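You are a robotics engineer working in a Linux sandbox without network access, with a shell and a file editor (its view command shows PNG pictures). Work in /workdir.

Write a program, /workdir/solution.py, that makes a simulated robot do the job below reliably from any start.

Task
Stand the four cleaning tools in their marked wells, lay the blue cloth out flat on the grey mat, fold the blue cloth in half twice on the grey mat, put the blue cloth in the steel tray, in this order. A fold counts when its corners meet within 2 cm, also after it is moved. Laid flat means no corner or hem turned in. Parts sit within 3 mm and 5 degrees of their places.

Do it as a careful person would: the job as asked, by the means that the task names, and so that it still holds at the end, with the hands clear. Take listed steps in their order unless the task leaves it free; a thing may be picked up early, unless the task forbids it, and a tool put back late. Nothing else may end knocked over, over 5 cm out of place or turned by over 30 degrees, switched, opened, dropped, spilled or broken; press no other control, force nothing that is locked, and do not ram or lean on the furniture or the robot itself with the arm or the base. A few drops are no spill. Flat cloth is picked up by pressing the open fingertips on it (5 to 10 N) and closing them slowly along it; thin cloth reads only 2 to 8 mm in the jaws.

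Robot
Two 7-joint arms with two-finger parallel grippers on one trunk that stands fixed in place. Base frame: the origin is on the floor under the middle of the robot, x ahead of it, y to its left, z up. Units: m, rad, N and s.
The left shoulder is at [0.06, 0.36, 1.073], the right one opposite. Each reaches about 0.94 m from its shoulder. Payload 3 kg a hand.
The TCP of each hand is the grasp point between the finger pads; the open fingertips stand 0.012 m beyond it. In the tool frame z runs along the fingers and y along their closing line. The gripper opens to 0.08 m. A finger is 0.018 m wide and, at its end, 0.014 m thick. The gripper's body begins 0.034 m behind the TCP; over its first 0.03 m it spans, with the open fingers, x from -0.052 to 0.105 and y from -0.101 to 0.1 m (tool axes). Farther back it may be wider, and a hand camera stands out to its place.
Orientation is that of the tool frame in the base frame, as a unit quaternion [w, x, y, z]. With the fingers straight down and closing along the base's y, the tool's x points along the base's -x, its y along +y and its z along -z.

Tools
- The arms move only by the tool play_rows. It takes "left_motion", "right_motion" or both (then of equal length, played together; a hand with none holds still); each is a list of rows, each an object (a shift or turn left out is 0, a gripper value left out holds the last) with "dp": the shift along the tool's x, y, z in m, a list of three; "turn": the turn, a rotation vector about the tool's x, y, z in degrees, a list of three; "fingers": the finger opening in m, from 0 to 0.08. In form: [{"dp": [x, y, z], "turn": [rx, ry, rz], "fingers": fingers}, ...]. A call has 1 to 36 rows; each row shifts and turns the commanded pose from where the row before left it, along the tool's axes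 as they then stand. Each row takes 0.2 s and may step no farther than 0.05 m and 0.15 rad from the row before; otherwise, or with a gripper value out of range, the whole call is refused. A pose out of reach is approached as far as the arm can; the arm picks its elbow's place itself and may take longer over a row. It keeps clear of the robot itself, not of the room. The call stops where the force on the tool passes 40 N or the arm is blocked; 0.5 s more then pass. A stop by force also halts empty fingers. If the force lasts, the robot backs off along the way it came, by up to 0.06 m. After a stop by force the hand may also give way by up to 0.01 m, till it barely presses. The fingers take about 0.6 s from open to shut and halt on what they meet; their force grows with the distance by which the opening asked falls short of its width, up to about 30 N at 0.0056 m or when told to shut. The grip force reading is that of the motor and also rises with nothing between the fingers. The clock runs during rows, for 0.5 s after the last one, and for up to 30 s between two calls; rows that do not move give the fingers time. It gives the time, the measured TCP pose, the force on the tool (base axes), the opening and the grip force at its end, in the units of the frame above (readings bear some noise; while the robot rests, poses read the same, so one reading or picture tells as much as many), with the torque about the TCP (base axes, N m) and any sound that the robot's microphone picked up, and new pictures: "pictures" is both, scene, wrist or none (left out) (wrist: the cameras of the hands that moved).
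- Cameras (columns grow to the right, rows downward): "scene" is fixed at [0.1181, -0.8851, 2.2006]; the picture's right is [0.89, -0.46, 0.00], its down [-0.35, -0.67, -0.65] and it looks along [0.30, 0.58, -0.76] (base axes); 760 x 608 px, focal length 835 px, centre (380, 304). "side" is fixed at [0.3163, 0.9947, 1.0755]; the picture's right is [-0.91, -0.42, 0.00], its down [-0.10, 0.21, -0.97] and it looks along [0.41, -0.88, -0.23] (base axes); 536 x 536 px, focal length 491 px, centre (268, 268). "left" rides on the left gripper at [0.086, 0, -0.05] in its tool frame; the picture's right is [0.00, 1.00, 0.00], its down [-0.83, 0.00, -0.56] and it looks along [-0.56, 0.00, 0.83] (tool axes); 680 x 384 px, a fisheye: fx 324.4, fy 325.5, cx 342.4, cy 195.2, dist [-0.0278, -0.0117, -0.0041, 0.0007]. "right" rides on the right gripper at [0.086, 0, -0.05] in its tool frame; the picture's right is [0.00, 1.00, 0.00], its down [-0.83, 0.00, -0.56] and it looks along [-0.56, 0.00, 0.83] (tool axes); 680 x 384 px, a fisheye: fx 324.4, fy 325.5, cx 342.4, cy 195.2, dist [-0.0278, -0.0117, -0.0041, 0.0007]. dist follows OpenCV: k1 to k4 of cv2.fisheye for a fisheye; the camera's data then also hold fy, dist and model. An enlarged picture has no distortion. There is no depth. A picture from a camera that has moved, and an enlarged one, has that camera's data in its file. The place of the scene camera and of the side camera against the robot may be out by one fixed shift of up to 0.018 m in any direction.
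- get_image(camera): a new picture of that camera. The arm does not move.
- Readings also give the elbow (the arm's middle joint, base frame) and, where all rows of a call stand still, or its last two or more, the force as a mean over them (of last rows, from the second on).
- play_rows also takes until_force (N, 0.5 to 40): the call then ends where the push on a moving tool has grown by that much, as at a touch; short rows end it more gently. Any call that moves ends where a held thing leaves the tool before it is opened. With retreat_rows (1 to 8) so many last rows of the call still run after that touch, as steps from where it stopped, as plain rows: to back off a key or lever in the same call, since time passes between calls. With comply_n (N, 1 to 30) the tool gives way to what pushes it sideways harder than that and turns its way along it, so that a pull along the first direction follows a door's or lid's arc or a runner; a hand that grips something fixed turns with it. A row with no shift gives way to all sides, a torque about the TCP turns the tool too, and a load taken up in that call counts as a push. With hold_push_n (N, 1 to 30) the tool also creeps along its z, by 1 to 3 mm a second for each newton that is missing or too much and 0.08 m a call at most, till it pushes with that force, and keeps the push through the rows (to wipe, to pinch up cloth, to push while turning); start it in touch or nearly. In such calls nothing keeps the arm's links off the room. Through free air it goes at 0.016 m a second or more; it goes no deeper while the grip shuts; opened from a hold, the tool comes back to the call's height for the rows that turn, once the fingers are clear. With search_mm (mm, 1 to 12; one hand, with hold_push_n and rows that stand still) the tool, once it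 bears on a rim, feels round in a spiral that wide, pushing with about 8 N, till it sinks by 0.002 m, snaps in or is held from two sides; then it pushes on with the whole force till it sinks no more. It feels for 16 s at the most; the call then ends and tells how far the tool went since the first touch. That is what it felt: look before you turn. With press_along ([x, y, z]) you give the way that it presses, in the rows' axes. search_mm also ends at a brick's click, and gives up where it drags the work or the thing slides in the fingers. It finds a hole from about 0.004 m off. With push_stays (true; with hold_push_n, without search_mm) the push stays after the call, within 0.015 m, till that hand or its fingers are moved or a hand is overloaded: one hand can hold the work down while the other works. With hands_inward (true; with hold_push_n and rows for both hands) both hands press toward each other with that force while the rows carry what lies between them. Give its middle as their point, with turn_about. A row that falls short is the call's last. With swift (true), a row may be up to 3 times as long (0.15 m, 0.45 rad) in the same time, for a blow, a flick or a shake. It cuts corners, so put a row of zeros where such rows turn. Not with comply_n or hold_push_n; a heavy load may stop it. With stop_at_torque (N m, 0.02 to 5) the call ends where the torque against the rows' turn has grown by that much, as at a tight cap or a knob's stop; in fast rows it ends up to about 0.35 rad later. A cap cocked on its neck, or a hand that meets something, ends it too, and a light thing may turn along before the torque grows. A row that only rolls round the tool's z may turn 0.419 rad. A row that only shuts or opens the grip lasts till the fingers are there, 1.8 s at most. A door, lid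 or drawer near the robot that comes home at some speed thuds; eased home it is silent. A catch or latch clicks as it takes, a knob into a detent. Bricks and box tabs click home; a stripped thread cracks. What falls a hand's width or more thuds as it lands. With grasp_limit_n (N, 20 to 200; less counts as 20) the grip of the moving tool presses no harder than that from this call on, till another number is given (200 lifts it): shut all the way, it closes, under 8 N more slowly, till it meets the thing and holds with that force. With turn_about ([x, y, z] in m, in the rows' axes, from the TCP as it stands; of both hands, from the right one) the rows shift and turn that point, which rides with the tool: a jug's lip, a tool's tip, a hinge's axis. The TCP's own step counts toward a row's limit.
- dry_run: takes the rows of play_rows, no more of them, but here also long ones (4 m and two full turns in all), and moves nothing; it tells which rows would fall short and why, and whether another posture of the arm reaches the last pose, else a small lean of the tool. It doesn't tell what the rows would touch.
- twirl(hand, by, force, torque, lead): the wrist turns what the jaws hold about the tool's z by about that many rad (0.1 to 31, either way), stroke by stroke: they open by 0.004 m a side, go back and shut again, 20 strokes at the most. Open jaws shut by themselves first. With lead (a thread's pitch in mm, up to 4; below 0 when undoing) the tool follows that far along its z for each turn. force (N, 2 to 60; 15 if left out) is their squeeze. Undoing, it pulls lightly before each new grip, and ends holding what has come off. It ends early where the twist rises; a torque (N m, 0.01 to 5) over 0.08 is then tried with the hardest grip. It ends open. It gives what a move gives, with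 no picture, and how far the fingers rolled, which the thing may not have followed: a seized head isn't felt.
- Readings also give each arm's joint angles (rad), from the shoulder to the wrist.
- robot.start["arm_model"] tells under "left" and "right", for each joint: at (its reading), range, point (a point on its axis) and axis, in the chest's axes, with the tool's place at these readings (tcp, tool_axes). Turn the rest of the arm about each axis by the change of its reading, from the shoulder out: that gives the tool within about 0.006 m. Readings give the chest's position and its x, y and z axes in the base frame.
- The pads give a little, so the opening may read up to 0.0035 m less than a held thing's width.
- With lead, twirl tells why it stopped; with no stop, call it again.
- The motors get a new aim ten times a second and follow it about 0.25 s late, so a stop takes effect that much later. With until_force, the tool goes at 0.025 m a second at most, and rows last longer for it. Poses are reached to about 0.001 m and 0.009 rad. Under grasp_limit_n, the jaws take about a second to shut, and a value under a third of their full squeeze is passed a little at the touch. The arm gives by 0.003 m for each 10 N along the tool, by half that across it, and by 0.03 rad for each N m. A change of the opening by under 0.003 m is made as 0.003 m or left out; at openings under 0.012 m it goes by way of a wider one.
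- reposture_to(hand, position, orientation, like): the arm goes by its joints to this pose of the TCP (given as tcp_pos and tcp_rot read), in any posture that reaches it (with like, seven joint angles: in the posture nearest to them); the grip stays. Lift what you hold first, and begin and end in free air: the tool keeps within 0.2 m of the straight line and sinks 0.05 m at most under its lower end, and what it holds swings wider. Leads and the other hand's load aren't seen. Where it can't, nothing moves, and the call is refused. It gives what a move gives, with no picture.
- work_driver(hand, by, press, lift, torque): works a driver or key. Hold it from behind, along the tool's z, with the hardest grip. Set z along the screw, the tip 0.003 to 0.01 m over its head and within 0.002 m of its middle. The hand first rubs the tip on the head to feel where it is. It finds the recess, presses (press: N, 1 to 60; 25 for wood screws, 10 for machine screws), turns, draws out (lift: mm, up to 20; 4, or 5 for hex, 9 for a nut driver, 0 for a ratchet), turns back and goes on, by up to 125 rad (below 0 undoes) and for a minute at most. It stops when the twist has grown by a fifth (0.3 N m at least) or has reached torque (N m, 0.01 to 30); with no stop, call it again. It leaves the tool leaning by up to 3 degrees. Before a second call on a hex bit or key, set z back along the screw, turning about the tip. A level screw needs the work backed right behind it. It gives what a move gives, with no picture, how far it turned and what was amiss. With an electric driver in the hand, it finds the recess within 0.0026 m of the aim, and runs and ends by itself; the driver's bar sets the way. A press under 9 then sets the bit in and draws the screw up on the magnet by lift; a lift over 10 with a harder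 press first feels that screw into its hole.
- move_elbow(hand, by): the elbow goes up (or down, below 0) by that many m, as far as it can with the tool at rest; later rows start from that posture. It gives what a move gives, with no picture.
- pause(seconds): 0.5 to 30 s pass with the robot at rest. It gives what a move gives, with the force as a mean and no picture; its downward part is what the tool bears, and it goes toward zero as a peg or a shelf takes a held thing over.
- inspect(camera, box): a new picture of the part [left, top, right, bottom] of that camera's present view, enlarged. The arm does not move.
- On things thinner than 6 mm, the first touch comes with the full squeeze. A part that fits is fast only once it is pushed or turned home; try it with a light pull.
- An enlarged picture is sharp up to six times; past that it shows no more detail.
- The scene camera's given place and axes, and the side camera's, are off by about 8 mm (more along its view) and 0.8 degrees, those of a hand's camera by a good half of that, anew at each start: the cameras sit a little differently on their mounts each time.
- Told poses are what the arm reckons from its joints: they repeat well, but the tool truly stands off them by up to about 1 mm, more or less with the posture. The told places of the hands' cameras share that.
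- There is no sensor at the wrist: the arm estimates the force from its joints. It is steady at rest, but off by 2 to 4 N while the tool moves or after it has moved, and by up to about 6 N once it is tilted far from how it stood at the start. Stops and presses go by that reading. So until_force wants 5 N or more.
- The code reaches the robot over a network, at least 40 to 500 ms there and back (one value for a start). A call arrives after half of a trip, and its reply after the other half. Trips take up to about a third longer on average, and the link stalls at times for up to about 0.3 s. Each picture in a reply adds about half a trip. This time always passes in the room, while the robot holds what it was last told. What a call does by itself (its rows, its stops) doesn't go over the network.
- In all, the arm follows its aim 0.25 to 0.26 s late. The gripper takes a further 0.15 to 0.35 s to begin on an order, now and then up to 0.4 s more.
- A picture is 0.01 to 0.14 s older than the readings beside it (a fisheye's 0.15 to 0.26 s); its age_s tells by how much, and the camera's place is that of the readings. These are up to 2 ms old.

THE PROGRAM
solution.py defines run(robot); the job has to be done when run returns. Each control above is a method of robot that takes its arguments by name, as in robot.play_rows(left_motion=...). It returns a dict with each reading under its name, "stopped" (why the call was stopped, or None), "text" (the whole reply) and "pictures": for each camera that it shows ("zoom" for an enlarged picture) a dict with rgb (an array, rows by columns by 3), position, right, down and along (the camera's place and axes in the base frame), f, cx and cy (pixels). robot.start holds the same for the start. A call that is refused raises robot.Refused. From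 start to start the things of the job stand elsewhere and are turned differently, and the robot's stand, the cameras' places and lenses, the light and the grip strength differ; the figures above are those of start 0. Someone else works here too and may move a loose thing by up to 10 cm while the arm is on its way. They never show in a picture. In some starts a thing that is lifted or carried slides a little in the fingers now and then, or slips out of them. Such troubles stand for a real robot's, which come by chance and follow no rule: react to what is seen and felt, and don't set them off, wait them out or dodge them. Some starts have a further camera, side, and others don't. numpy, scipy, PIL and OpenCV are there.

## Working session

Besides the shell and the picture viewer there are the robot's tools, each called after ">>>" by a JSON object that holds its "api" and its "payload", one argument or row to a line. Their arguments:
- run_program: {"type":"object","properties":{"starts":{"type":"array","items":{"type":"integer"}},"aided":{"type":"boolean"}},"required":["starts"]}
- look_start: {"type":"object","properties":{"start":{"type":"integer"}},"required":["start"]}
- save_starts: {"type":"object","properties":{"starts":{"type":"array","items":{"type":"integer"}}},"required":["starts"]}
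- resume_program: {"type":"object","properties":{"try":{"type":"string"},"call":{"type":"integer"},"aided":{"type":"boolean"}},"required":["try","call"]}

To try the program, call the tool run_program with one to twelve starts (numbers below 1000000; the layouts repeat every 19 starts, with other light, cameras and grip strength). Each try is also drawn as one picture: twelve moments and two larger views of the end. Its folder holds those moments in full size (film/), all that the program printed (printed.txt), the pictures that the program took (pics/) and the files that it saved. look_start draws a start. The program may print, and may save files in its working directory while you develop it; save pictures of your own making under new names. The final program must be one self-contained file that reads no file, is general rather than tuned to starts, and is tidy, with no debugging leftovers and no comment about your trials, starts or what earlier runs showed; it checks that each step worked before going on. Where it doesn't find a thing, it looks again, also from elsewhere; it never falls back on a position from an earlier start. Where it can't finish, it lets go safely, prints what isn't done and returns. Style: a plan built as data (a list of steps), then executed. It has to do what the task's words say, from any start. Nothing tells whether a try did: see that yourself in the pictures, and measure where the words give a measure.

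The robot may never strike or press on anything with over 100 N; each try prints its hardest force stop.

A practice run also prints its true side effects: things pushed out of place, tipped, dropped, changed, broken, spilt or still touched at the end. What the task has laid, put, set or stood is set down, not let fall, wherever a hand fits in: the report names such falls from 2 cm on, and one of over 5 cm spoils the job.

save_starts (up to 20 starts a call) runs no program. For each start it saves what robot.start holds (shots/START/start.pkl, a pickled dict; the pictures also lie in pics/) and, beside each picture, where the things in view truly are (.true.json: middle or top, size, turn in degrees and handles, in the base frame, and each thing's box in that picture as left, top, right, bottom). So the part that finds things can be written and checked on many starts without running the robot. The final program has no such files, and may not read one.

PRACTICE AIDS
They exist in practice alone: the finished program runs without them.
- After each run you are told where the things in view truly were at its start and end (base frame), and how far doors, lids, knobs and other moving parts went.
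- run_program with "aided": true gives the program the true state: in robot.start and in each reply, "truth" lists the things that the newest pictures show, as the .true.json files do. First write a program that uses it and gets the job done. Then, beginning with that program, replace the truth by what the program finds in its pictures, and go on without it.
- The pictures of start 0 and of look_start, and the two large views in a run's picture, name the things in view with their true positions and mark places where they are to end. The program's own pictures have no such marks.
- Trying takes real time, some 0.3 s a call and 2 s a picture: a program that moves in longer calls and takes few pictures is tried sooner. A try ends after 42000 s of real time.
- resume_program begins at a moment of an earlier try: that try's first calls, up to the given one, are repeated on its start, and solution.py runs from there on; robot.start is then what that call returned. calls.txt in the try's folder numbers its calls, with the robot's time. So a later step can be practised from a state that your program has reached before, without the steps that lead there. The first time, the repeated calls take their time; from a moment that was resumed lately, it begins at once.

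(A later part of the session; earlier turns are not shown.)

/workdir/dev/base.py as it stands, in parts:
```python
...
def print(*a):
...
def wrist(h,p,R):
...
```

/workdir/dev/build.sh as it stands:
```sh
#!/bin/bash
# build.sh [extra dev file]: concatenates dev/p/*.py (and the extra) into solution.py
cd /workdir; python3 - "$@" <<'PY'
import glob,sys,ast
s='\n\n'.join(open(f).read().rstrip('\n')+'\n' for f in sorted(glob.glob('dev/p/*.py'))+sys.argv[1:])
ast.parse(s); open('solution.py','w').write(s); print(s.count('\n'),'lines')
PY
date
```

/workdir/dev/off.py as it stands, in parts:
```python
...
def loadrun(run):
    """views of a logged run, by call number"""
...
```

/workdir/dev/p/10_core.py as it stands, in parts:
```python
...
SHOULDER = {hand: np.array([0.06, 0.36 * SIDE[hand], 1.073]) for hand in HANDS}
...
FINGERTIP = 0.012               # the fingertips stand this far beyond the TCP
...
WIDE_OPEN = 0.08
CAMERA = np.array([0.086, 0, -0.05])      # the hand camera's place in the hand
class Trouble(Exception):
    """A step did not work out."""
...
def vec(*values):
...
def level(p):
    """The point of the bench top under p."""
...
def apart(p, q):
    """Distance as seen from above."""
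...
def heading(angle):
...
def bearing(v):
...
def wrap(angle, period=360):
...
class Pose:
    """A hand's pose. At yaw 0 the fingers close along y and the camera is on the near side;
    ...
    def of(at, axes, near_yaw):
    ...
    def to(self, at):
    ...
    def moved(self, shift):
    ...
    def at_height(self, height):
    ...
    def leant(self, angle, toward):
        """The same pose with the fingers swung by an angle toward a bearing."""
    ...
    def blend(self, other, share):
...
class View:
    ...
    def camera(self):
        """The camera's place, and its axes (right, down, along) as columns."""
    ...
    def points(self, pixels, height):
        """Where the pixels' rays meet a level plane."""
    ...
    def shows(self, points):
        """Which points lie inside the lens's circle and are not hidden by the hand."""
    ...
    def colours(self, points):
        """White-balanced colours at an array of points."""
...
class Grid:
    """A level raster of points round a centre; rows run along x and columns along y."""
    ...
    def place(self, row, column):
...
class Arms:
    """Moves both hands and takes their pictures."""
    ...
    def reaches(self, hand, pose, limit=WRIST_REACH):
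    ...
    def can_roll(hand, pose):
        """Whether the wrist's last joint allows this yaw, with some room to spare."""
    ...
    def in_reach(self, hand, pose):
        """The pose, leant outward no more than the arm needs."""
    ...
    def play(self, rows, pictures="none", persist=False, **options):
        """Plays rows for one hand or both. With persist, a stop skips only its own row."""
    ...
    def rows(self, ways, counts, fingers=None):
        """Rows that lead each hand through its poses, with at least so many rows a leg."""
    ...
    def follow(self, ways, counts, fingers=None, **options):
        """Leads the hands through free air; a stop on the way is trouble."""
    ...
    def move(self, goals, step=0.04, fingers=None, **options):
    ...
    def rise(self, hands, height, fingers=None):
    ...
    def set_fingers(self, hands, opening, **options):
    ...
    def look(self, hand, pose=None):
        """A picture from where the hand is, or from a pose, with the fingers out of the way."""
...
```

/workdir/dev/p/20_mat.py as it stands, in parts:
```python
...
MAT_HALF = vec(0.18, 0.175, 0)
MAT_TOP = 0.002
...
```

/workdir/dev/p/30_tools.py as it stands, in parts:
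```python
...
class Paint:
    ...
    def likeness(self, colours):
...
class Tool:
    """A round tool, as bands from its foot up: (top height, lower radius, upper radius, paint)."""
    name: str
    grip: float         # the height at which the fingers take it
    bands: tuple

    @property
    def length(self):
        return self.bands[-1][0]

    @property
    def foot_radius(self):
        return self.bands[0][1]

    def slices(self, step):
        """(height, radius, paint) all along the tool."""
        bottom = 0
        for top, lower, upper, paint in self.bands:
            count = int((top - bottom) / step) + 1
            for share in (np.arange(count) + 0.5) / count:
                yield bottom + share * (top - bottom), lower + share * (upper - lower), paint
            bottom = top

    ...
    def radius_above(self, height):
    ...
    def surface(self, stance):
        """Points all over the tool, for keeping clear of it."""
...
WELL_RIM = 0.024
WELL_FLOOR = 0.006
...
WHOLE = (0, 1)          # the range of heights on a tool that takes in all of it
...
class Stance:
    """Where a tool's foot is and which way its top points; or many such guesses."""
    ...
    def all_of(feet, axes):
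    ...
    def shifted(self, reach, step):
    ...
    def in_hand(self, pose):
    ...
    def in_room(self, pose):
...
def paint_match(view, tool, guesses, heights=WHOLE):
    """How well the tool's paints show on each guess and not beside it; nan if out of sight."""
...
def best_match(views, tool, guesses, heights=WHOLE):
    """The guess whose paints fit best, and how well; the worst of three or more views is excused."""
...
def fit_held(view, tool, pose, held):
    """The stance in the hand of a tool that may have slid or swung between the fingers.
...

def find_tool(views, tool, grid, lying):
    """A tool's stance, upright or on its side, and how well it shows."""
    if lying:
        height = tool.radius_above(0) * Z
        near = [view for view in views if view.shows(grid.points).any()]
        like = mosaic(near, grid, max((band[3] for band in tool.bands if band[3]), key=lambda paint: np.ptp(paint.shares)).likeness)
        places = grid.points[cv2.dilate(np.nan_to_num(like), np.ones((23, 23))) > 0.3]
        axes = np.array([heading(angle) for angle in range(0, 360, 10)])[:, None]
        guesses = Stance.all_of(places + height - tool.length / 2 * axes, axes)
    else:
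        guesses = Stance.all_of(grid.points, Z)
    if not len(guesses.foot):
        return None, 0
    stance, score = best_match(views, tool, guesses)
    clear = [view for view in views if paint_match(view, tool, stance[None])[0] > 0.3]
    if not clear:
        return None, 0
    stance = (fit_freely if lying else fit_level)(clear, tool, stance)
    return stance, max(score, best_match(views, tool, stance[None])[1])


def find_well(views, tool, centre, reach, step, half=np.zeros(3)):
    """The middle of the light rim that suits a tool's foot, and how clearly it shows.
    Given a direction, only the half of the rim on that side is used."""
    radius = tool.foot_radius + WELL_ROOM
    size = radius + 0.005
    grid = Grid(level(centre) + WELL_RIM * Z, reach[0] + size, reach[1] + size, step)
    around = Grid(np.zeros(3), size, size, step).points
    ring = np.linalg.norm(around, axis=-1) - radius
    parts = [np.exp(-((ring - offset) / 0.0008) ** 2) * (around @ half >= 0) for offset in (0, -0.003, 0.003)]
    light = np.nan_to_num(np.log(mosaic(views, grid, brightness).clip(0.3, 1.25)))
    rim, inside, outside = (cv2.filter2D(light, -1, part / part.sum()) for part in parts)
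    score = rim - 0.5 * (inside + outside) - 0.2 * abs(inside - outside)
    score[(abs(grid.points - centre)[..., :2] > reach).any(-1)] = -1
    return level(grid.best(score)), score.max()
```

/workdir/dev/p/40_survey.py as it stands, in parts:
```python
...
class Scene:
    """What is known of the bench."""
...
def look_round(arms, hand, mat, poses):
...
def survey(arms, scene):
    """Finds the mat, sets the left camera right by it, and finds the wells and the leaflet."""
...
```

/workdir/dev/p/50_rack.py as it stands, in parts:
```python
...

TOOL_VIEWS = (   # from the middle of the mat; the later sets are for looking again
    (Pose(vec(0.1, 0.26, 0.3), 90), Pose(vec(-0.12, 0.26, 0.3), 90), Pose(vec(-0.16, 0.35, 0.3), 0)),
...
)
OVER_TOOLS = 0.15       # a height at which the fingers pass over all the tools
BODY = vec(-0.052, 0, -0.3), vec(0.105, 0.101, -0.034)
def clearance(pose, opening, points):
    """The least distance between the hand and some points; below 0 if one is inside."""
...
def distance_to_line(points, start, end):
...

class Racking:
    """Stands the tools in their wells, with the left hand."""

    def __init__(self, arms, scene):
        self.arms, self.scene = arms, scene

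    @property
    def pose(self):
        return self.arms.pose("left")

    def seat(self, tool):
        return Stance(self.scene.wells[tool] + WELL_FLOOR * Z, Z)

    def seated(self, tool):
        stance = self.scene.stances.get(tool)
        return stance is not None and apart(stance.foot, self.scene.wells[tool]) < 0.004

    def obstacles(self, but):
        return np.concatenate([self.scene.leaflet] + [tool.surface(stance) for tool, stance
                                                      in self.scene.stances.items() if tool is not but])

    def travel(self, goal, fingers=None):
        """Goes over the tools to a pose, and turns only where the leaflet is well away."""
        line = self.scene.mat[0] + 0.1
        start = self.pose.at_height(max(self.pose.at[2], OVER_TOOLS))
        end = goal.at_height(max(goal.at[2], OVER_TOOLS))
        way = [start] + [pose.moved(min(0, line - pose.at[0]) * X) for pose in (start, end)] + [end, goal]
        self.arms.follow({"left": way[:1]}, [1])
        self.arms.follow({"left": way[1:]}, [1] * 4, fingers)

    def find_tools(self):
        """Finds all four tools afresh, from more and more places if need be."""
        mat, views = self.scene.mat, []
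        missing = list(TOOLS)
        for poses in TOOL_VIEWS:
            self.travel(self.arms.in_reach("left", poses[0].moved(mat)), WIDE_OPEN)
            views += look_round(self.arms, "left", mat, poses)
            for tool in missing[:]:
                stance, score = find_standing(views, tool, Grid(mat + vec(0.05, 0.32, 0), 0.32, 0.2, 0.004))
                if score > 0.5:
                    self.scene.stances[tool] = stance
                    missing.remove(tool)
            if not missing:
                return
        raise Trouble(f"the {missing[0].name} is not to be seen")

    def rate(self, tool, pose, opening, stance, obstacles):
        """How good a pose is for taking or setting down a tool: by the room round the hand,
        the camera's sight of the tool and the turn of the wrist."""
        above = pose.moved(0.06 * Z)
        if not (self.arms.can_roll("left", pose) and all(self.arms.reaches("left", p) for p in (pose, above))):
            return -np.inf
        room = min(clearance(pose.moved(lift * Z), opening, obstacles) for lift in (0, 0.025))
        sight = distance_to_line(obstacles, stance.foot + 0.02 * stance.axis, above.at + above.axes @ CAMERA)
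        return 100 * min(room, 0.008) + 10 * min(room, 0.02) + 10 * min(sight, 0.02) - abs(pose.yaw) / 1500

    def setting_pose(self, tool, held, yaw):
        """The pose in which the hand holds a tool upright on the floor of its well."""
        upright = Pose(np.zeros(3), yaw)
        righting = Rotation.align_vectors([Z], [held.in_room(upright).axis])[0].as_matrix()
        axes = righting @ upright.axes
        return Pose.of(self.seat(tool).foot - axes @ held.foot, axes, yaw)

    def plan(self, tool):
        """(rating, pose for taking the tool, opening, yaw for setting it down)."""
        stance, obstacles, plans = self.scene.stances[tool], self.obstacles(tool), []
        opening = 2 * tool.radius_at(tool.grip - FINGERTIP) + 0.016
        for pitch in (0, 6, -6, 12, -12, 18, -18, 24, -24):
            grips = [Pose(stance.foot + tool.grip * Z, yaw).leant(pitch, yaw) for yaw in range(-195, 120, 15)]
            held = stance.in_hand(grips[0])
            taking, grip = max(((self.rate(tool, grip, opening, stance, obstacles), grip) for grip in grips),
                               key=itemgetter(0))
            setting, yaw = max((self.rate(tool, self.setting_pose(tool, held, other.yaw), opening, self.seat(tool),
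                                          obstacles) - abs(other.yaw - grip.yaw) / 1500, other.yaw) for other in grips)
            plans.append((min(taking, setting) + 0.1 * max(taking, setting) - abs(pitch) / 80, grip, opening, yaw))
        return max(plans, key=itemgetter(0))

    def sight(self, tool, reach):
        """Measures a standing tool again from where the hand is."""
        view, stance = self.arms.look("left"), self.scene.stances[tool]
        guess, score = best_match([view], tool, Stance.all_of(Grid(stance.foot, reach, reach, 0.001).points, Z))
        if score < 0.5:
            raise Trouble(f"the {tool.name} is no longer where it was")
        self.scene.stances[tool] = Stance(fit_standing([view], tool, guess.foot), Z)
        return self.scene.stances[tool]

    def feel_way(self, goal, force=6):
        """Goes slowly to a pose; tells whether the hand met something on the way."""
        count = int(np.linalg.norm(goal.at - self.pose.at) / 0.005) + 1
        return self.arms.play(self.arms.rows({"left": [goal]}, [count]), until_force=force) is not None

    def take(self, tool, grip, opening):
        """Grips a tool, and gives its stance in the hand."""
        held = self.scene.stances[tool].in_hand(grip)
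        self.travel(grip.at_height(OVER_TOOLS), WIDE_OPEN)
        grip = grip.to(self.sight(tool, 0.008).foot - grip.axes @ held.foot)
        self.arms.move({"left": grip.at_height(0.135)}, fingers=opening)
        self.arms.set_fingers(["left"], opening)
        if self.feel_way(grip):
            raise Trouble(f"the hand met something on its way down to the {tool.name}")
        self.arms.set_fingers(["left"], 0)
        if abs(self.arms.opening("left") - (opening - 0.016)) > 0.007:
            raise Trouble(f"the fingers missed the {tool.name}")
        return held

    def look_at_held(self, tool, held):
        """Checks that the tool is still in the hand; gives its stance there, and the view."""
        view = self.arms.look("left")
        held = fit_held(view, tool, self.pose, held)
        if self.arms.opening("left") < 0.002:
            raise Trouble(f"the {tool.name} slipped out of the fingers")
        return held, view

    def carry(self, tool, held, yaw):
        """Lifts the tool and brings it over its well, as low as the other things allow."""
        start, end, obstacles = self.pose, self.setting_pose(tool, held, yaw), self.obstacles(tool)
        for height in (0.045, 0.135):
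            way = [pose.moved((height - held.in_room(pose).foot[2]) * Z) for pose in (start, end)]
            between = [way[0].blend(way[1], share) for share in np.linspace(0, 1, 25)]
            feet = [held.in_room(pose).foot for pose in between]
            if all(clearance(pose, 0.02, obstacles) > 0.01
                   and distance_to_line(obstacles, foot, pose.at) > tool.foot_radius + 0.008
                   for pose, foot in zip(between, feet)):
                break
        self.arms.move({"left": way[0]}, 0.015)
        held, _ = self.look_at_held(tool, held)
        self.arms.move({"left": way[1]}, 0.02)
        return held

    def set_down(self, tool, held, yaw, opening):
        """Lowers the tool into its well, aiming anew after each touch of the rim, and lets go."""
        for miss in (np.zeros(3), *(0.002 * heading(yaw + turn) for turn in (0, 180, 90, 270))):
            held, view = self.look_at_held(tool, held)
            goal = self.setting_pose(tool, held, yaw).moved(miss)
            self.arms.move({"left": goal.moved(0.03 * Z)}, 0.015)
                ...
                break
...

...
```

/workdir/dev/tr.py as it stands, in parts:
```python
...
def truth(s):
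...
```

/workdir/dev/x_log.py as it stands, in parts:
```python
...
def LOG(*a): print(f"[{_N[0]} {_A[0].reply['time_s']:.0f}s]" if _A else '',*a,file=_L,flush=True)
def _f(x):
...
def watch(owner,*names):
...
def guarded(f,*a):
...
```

```bash
cd /workdir && python3 - <<'E'
p='/workdir/dev/p/30_tools.py'; s=open(p).read()
i=s.index('def find_tool'); j=s.index('def find_well')
s=s[:i]+'''def find_tool(views, tool, grid):
    """A tool's stance, upright or on its side, and how well it shows."""
    shown = np.mean([tool.mark.likeness(view.colours(grid.points + 0.012 * Z)) * view.shows(grid.points)
                     for view in views], 0)
    nearby = grid.points[cv2.dilate(shown, np.ones((25, 25))) > min(0.3, 0.9 * shown.max())]
    axes = np.array([heading(angle) for angle in range(0, 360, 12)])[:, None]
    lying = Stance.all_of(nearby[::len(nearby) // 2500 + 1] + tool.radius_above(0) * Z - tool.length / 2 * axes, axes)
    found = (None, 0)
    for guesses, fit in ((Stance.all_of(grid.points, Z), fit_level), (lying, fit_freely)):
        stance, score = best_match(views, tool, guesses)
        if score > max(0.3, found[1]):
            stance = fit([view for view in views if paint_match(view, tool, stance[None])[0] > 0.25], tool, stance)
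            found = stance, max(score, best_match(views, tool, stance[None])[1])
        if found[1] > 0.75:
            break
    return found


'''+s[j:]
s=s.replace('''    def slices(self, step):''','''    @property
    def mark(self):
        """The most colourful of its paints."""
        return max((band[3] for band in self.bands if band[3]), key=lambda paint: np.ptp(paint.shares))

    def slices(self, step):''')
open(p,'w').write(s)

p='/workdir/dev/p/50_rack.py'; s=open(p).read()
i=s.index('class Racking')
s=s[:i]+'''class Racking:
    """Stands the tools in their wells, with the left hand."""

    def __init__(self, arms, scene):
        self.arms, self.scene = arms, scene

    @property
    def pose(self):
        return self.arms.pose("left")

    def seat(self, tool):
        return Stance(self.scene.wells[tool] + WELL_FLOOR * Z, Z)

    def seated(self, tool):
        return tool in self.scene.stances and np.allclose(self.scene.stances[tool].foot, self.seat(tool).foot)

    def grounded(self, foot):
        """An upright stance on the bench or on the mat."""
        return Stance(level(foot) + MAT_TOP * (abs(foot - self.scene.mat) < MAT_HALF)[:2].all() * Z, Z)

    def obstacles(self, but):
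        rims = [well + (tool.foot_radius + 0.0045) * heading(angle) + height * Z
                for tool, well in self.scene.wells.items() for angle in range(0, 360, 30) for height in (0.01, WELL_RIM)]
        return np.concatenate([self.scene.leaflet, rims] + [tool.surface(stance) for tool, stance
                                                            in self.scene.stances.items() if tool is not but])

    def travel(self, goal, fingers=None):
        """Goes over the tools to a pose, and turns only where the leaflet is well away."""
        line = self.scene.mat[0] + 0.1
        start, end = (pose.at_height(max(pose.at[2], OVER_TOOLS + 0.0015 * np.linalg.norm(pose.tilt)))
                      for pose in (self.pose, goal))
        way = [start] + [pose.moved(min(0, line - pose.at[0]) * X) for pose in (start, end)] + [end, goal]
        self.arms.follow({"left": way}, [1] * len(way), fingers)

    def feel_way(self, goal, force, step=0.005):
        """Goes slowly to a pose; tells whether the hand met something on the way."""
        count = int(np.linalg.norm(goal.at - self.pose.at) / step) + 1
        return self.arms.play(self.arms.rows({"left": [goal]}, [count]), until_force=force) is not None

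    def find_tools(self):
        """Finds all four tools afresh, from more and more places if need be."""
        mat, views, found = self.scene.mat, [], {}
        for poses, middle, reach in TOOL_SEARCHES:
            self.travel(self.arms.in_reach("left", poses[0].moved(mat)), WIDE_OPEN)
            views += look_round(self.arms, "left", mat, poses)
            for tool in (tool for tool in TOOLS if tool not in found):
                if best_match(views, tool, self.seat(tool)[None, None][0], ABOVE_RIM)[1] > 0.6:
                    found[tool] = self.seat(tool)
                    continue
                stance, score = find_tool(views, tool, Grid(mat + middle, *reach, 0.004))
                if score > 0.55:
                    found[tool] = self.grounded(stance.foot) if stance.axis[2] > 0.95 else stance
            if len(found) == len(TOOLS):
                break
        self.scene.stances = found

    def rate(self, pose, opening, stance, obstacles):
        """How good a pose is for taking or setting down a tool: by the room round the hand,
        the camera's sight of the tool and the turn of the wrist."""
        above = pose.moved(0.06 * Z)
        if not (self.arms.can_roll("left", pose) and all(self.arms.reaches("left", p) for p in (pose, above))):
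            return -np.inf
        room = min(clearance(pose.moved(lift * Z), opening, obstacles) for lift in (0, 0.025))
        sight = distance_to_line(obstacles, stance.foot + 0.03 * stance.axis, above.at + above.axes @ CAMERA)
        return 100 * min(room, 0.008) + 10 * min(room, 0.02) + 10 * min(sight, 0.02) - abs(pose.yaw) / 1500

    def setting_pose(self, foot, held, yaw):
        """The pose in which the hand holds a tool upright with its foot at a place."""
        plumb = Pose(np.zeros(3), yaw)
        axes = Rotation.align_vectors([Z], [held.in_room(plumb).axis])[0].as_matrix() @ plumb.axes
        return Pose.of(foot - axes @ held.foot, axes, yaw)

    def plan(self, tool):
        """(rating, pose for taking an upright tool, yaw for setting it into its well)."""
        stance, seat, obstacles, plans = self.scene.stances[tool], self.seat(tool), self.obstacles(tool), []
        for pitch in (0, 6, -6, 12, -12, 18, -18, 24, -24):
            grips = [Pose(stance.foot + tool.grip * Z, yaw).leant(pitch, yaw) for yaw in range(-195, 120, 15)]
            held = stance.in_hand(grips[0])
            taking, grip = max(((self.rate(grip, tool.opening, stance, obstacles), grip) for grip in grips),
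                               key=itemgetter(0))
            setting, yaw = max((self.rate(self.setting_pose(seat.foot, held, other.yaw), tool.opening, seat, obstacles)
                                - abs(other.yaw - grip.yaw) / 1500, other.yaw) for other in grips)
            plans.append((min(taking, setting) + 0.1 * max(taking, setting) - abs(pitch) / 80, grip, yaw))
        return max(plans, key=itemgetter(0))

    def sight(self, tool, stance, reach, heights=WHOLE):
        """Measures a tool again from where the hand is."""
        view = self.arms.look("left")
        guess, score = best_match([view], tool, stance.shifted(reach, 0.001), heights)
        if score < 0.5:
            raise Trouble(f"the {tool.name} is not where it should be")
        return fit_level([view], tool, guess, heights)

    def take(self, tool, grip):
        """Grips a tool, and gives its stance in the hand."""
        stance = self.scene.stances[tool]
        held = stance.in_hand(grip)
        self.travel(grip.moved(0.07 * Z), WIDE_OPEN)
        grip = grip.to(self.sight(tool, stance, 0.008).foot - grip.axes @ held.foot)
        self.arms.move({"left": grip.moved(0.05 * Z)}, fingers=tool.opening)
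        self.arms.set_fingers(["left"], tool.opening)
        if self.feel_way(grip, 6):
            raise Trouble(f"the hand met something on its way down to the {tool.name}")
        self.arms.set_fingers(["left"], 0)
        if not 0.004 < self.arms.opening("left") < tool.opening - 0.01:
            raise Trouble(f"the fingers missed the {tool.name}")
        return held

    def look_at_held(self, tool, held):
        """Checks that the tool is still in the hand; gives its stance there, and the view."""
        view = self.arms.look("left")
        if self.arms.opening("left") < 0.002:
            raise Trouble(f"the {tool.name} slipped out of the fingers")
        return fit_held(view, tool, self.pose, held), view

    def route(self, tool, held, end):
        """The lowest and shortest clear way for a held tool, from here to over a pose."""
        obstacles = self.obstacles(tool)

        def clear(start, goal):
            poses = [start.blend(goal, share) for share in np.linspace(0, 1, 20)]
            return all(clearance(pose, tool.opening - 0.016, obstacles) > 0.008
                       and distance_to_line(obstacles, held.in_room(pose).foot + tool.radius_above(0) * Z, pose.at)
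                       > tool.radius_above(0) + 0.007 for pose in poses)

        for height in (0.038, 0.135):
            start, goal = (pose.moved((height - held.in_room(pose).foot[2]) * Z) for pose in (self.pose, end))
            shifts = sorted(Grid(np.zeros(3), 0.12, 0.12, 0.04).points.reshape(-1, 3), key=np.linalg.norm)
            for shift, share in itertools.product(shifts, (0.5, 0, 1)):
                turned_so = start.blend(goal, share)
                via = turned_so.to(start.blend(goal, 0.5).at + shift)
                if self.arms.reaches("left", via) and clear(start, via) and clear(via, goal):
                    return [start, via, goal]
        return [start, start.blend(goal, 0.5), goal]

    def carry(self, tool, held, end):
        start, via, goal = self.route(tool, held, end)
        self.arms.move({"left": start}, 0.015)
        legs = [int(apart(one.at, other.at) / 0.02) + 1 for one, other in ((start, via), (via, goal))]
        self.arms.follow({"left": [via, goal]}, legs)

    def insert(self, tool, held, yaw):
        """Lowers the tool into its well, and aims anew after each touch of the rim.
        Gives the tool's stance in the hand, and whether it went in."""
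        seat = self.seat(tool)
        for miss in (0 * X, 0 * X, *(0.0015 * heading(yaw + turn) for turn in (0, 180, 90, 270))):
            held, _ = self.look_at_held(tool, held)
            self.arms.move({"left": self.setting_pose(seat.foot + 0.028 * Z, held, yaw)}, 0.015)
            held, view = self.look_at_held(tool, held)
            foot = fit_level([view], tool, held.in_room(self.pose), (0, 0.03)).foot
            well, _ = find_well([view], tool, seat.foot, (0.003, 0.003), 0.0002, level(view.camera()[0] - foot))
            self.arms.move({"left": self.pose.moved(level(well - foot) + miss - 0.004 * Z)}, 0.002)
            self.feel_way(self.pose.moved((WELL_FLOOR - 0.003 - held.in_room(self.pose).foot[2]) * Z), 9, 0.003)
            if held.in_room(self.pose).foot[2] < WELL_FLOOR + 0.007:
                return held, True
            self.arms.move({"left": self.pose.moved(0.014 * Z)}, 0.007)
        return held, False

    def let_go(self, tool):
        self.arms.set_fingers(["left"], tool.opening)
        self.arms.move({"left": self.pose.moved(0.06 * Z)}, 0.02)
        self.arms.set_fingers(["left"], WIDE_OPEN)

    def stand_in_well(self, tool, grip, yaw):
        origin = self.scene.stances[tool]
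        held = self.take(tool, grip)
        self.carry(tool, held, self.setting_pose(self.seat(tool).foot, held, yaw))
        held, went_in = self.insert(tool, held, yaw)
        if not went_in:
            back = self.setting_pose(origin.foot, held, grip.yaw)
            self.carry(tool, held, back)
            self.feel_way(back.moved(-0.01 * Z), 6)
        self.let_go(tool)
        self.sight(tool, self.seat(tool), 0.002, ABOVE_RIM)
        self.scene.stances[tool] = self.seat(tool)

    def stand_up(self, tool):
        """Picks up a tool that lies on its side and stands it on the mat."""
        stance, obstacles = self.scene.stances[tool], self.obstacles(tool)
        at = stance.foot + tool.grip * stance.axis
        at[2] = max(at[2], 0.0165)
        grips = [Pose(at, yaw).leant(pitch, yaw) for half, pitch in ((180, 18), (0, -38), (180, 9))
                 for yaw in wrap(bearing(stance.axis) + half) + vec(-360, 0, 360)]
        rating, grip = max(((min(self.rate(grip, tool.opening, stance, obstacles), 0.7), grip) for grip in grips),
                           key=itemgetter(0))
        if rating == -np.inf:
            raise Trouble(f"the {tool.name} lies out of reach")
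        held = self.take(tool, grip)
        others = self.obstacles(tool)
        spot = max((self.scene.mat + vec(x, y, MAT_TOP) for x in (0.06, -0.02) for y in (0, -0.07, 0.05)),
                   key=lambda spot: min(0.13, distance_to_line(others, spot, spot - 0.2 * X)))
        outward = bearing(spot - SHOULDER["left"])
        upright = self.setting_pose(spot, held, outward - (180 if held.axis[0] > 0 else 0))
        self.arms.move({"left": self.pose.moved(0.04 * Z)}, 0.015)
        self.travel(Pose(level(upright.at) + OVER_TOOLS * Z, upright.yaw))
        self.arms.move({"left": upright.moved(0.03 * Z)}, 0.015)
        held, _ = self.look_at_held(tool, held)
        upright = self.setting_pose(spot, held, upright.yaw)
        self.arms.move({"left": upright.moved(0.02 * Z)}, 0.015)
        self.feel_way(upright.moved(-0.01 * Z), 6, 0.003)
        self.scene.stances[tool] = self.grounded(held.in_room(self.pose).foot)
        self.arms.set_fingers(["left"], 0.06)
        self.arms.move({"left": self.pose.moved(-0.05 * self.pose.axes[:, 2])}, 0.015)

    def next_move(self):
        waiting = [tool for tool in self.scene.stances if not self.seated(tool)]
        upright = [tool for tool in waiting if self.scene.stances[tool].axis[2] > 0.95]
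        if not upright:
            return self.stand_up(waiting[0])
        tool, (rating, grip, yaw) = max(((tool, self.plan(tool)) for tool in upright),
                                        key=lambda pair: min(pair[1][0], 1.1) - pair[0].length)
        if rating < 0:
            raise Trouble(f"there is no room to take the {tool.name}")
        self.stand_in_well(tool, grip, yaw)

    def stand_all(self):
        self.find_tools()
        while not all(map(self.seated, self.scene.stances)):
            self.next_move()
        missing = [tool.name for tool in TOOLS if not self.seated(tool)]
        if missing:
            raise Trouble(f"the {missing[0]} is not to be seen")

    def recover(self):
        """Frees the hand after trouble, without letting anything fall."""
        if 0.002 < self.arms.opening("left") < 0.03 and self.arms.reply["left_grasp_force"] > 10:
            self.feel_way(self.pose.at_height(0.015), 6)
        self.arms.set_fingers(["left"], max(0.04, self.arms.opening("left")))
        self.arms.rise(["left"], OVER_TOOLS + 0.03)
'''
i=s.index('TOOL_VIEWS = '); j=s.index('OVER_TOOLS =')
s=s[:i]+'''TOOL_SEARCHES = (   # views, and the middle and reach of the area searched, from the middle of the mat
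    ((Pose(vec(0.1, 0.26, 0.3), 90), Pose(vec(-0.12, 0.26, 0.3), 90), Pose(vec(-0.16, 0.35, 0.3), 0)),
     vec(0.05, 0.33, 0), (0.3, 0.18)),
    ((Pose(vec(0.02, 0.35, 0.32), 0), Pose(vec(0, 0.36, 0.32), -90), Pose(vec(-0.16, 0.36, 0.32), -90)),
     vec(0.05, 0.24, 0), (0.32, 0.32)),
    ((Pose(vec(-0.2, 0.05, 0.36), 0), Pose(vec(0, 0.05, 0.36), 0), Pose(vec(0, 0.1, 0.36), -90),
      Pose(vec(0, 0.46, 0.36), 90), Pose(vec(-0.15, 0.5, 0.36), 0)),
     vec(0.05, 0.2, 0), (0.34, 0.55)),
)
ABOVE_RIM = (0.026, 1)  # the heights on a tool that show when it stands in its well
'''+s[j:]
s=s.replace("self.seat(tool)[None, None][0]","self.seat(tool)[None]")
open(p,'w').write(s)
p='/workdir/dev/p/30_tools.py'; s=open(p).read()
s=s.replace('''    @property
    def mark(self):''','''    @property
    def opening(self):
        """How far the fingers open to pass down on both sides of it."""
        return 2 * self.radius_above(self.grip - FINGERTIP) + 0.016

    @property
    def mark(self):''')
open(p,'w').write(s)
E
cat > dev/x_tools.py <<'E'
watch(globals(),'find_mat','calibrate','find_tool')
watch(Racking,'sight','feel_way','take','look_at_held','route','insert','stand_up','recover')
_fw=find_well
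def find_well(v,t,c,*a):
    r=_fw(v,t,c,*a)
    if len(a)>2: LOG('   well',np.round((r[0]-c)[:2]*1e3,1),round(r[1],2))
    return r
_fl=fit_level
def fit_level(v,t,s,h=WHOLE):
    r=_fl(v,t,s,h)
    if h==(0,0.03): LOG('   foot',r.foot,'shift',np.round((r.foot-s.foot)[:2]*1e3,1))
    return r
_sf=Arms.set_fingers
def _sf2(s,h,o,**k):
    _sf(s,h,o,**k)
    if o==0: LOG('   fingers',o,'->',[(s.opening(x),s.reply[x+'_grasp_force']) for x in h],_f(s.pose(h[0])))
Arms.set_fingers=_sf2
def prelude(arms,scene,R): pass
def main(robot):
    arms=Arms(robot); scene=Scene(); survey(arms,scene); LOG('bench',arms.bench_height,arms.mount); R=Racking(arms,scene); prelude(arms,scene,R)
    for k in range(5):
        try: R.stand_all(); print('OK'); break
        except Trouble as e: print('TROUBLE',e); LOG('TROUBLE',e); R.recover()
def run(robot): guarded(main,robot)
E
dev/build.sh dev/x_log.py dev/x_tools.py; python3 - <<'E'
exec(open('/workdir/dev/off.py').read())
import time
for run in ('030_start0','030_start1','030_start12','030_start18'):
    V=loadrun(run); W=[V[18],V[20],V[22]]; m=level(V[22].truth['grey mat']['top']); t=time.time()
    for tool in TOOLS:
        st,sc=find_tool(W,tool,Grid(m+vec(.05,.33,0),.3,.18,.004)); print(run,tool.name,round(sc,2),st.axis,np.round((st.foot-V[22].truth[tool.name]['centre'])[:2]*1e3,1),round(time.time()-t,1))
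E
```

```text
1033 lines
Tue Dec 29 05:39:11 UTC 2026
030_start0 dust blower 0.67 [0. 0. 1.] [-1.3  1.6] 2.7
030_start0 dropper bottle 0.78 [0. 0. 1.] [0.3 1.4] 3.1
030_start0 swab tube 0.9 [0. 0. 1.] [-0.7  1. ] 3.4
030_start0 lens brush 1.02 [0. 0. 1.] [-0.6  0.8] 3.7
030_start1 dust blower 0.72 [0. 0. 1.] [ 0.  -0.1] 2.4
030_start1 dropper bottle 0.81 [0. 0. 1.] [ 0.  -0.5] 2.8
030_start1 swab tube 0.89 [0. 0. 1.] [-0.6 -1.1] 3.3
030_start1 lens brush 1.02 [0. 0. 1.] [-1.  -0.6] 3.6
030_start12 dust blower 0.81 [0. 0. 1.] [-0.2  0.5] 0.6
030_start12 dropper bottle 0.9 [0. 0. 1.] [0.3 0.7] 0.9
030_start12 swab tube 0.82 [0. 0. 1.] [0.1 0.6] 1.3
030_start12 lens brush 1.02 [0. 0. 1.] [0.  0.6] 1.6
030_start18 dust blower 0.63 [0. 0. 1.] [1.4 0.1] 2.3
030_start18 dropper bottle 0.84 [0. 0. 1.] [0.5 0.7] 2.7
030_start18 swab tube 0.97 [0. 0. 1.] [ 0.  -0.3] 3.1
030_start18 lens brush 1.02 [0. 0. 1.] [ 0.4 -0.3] 3.4
```

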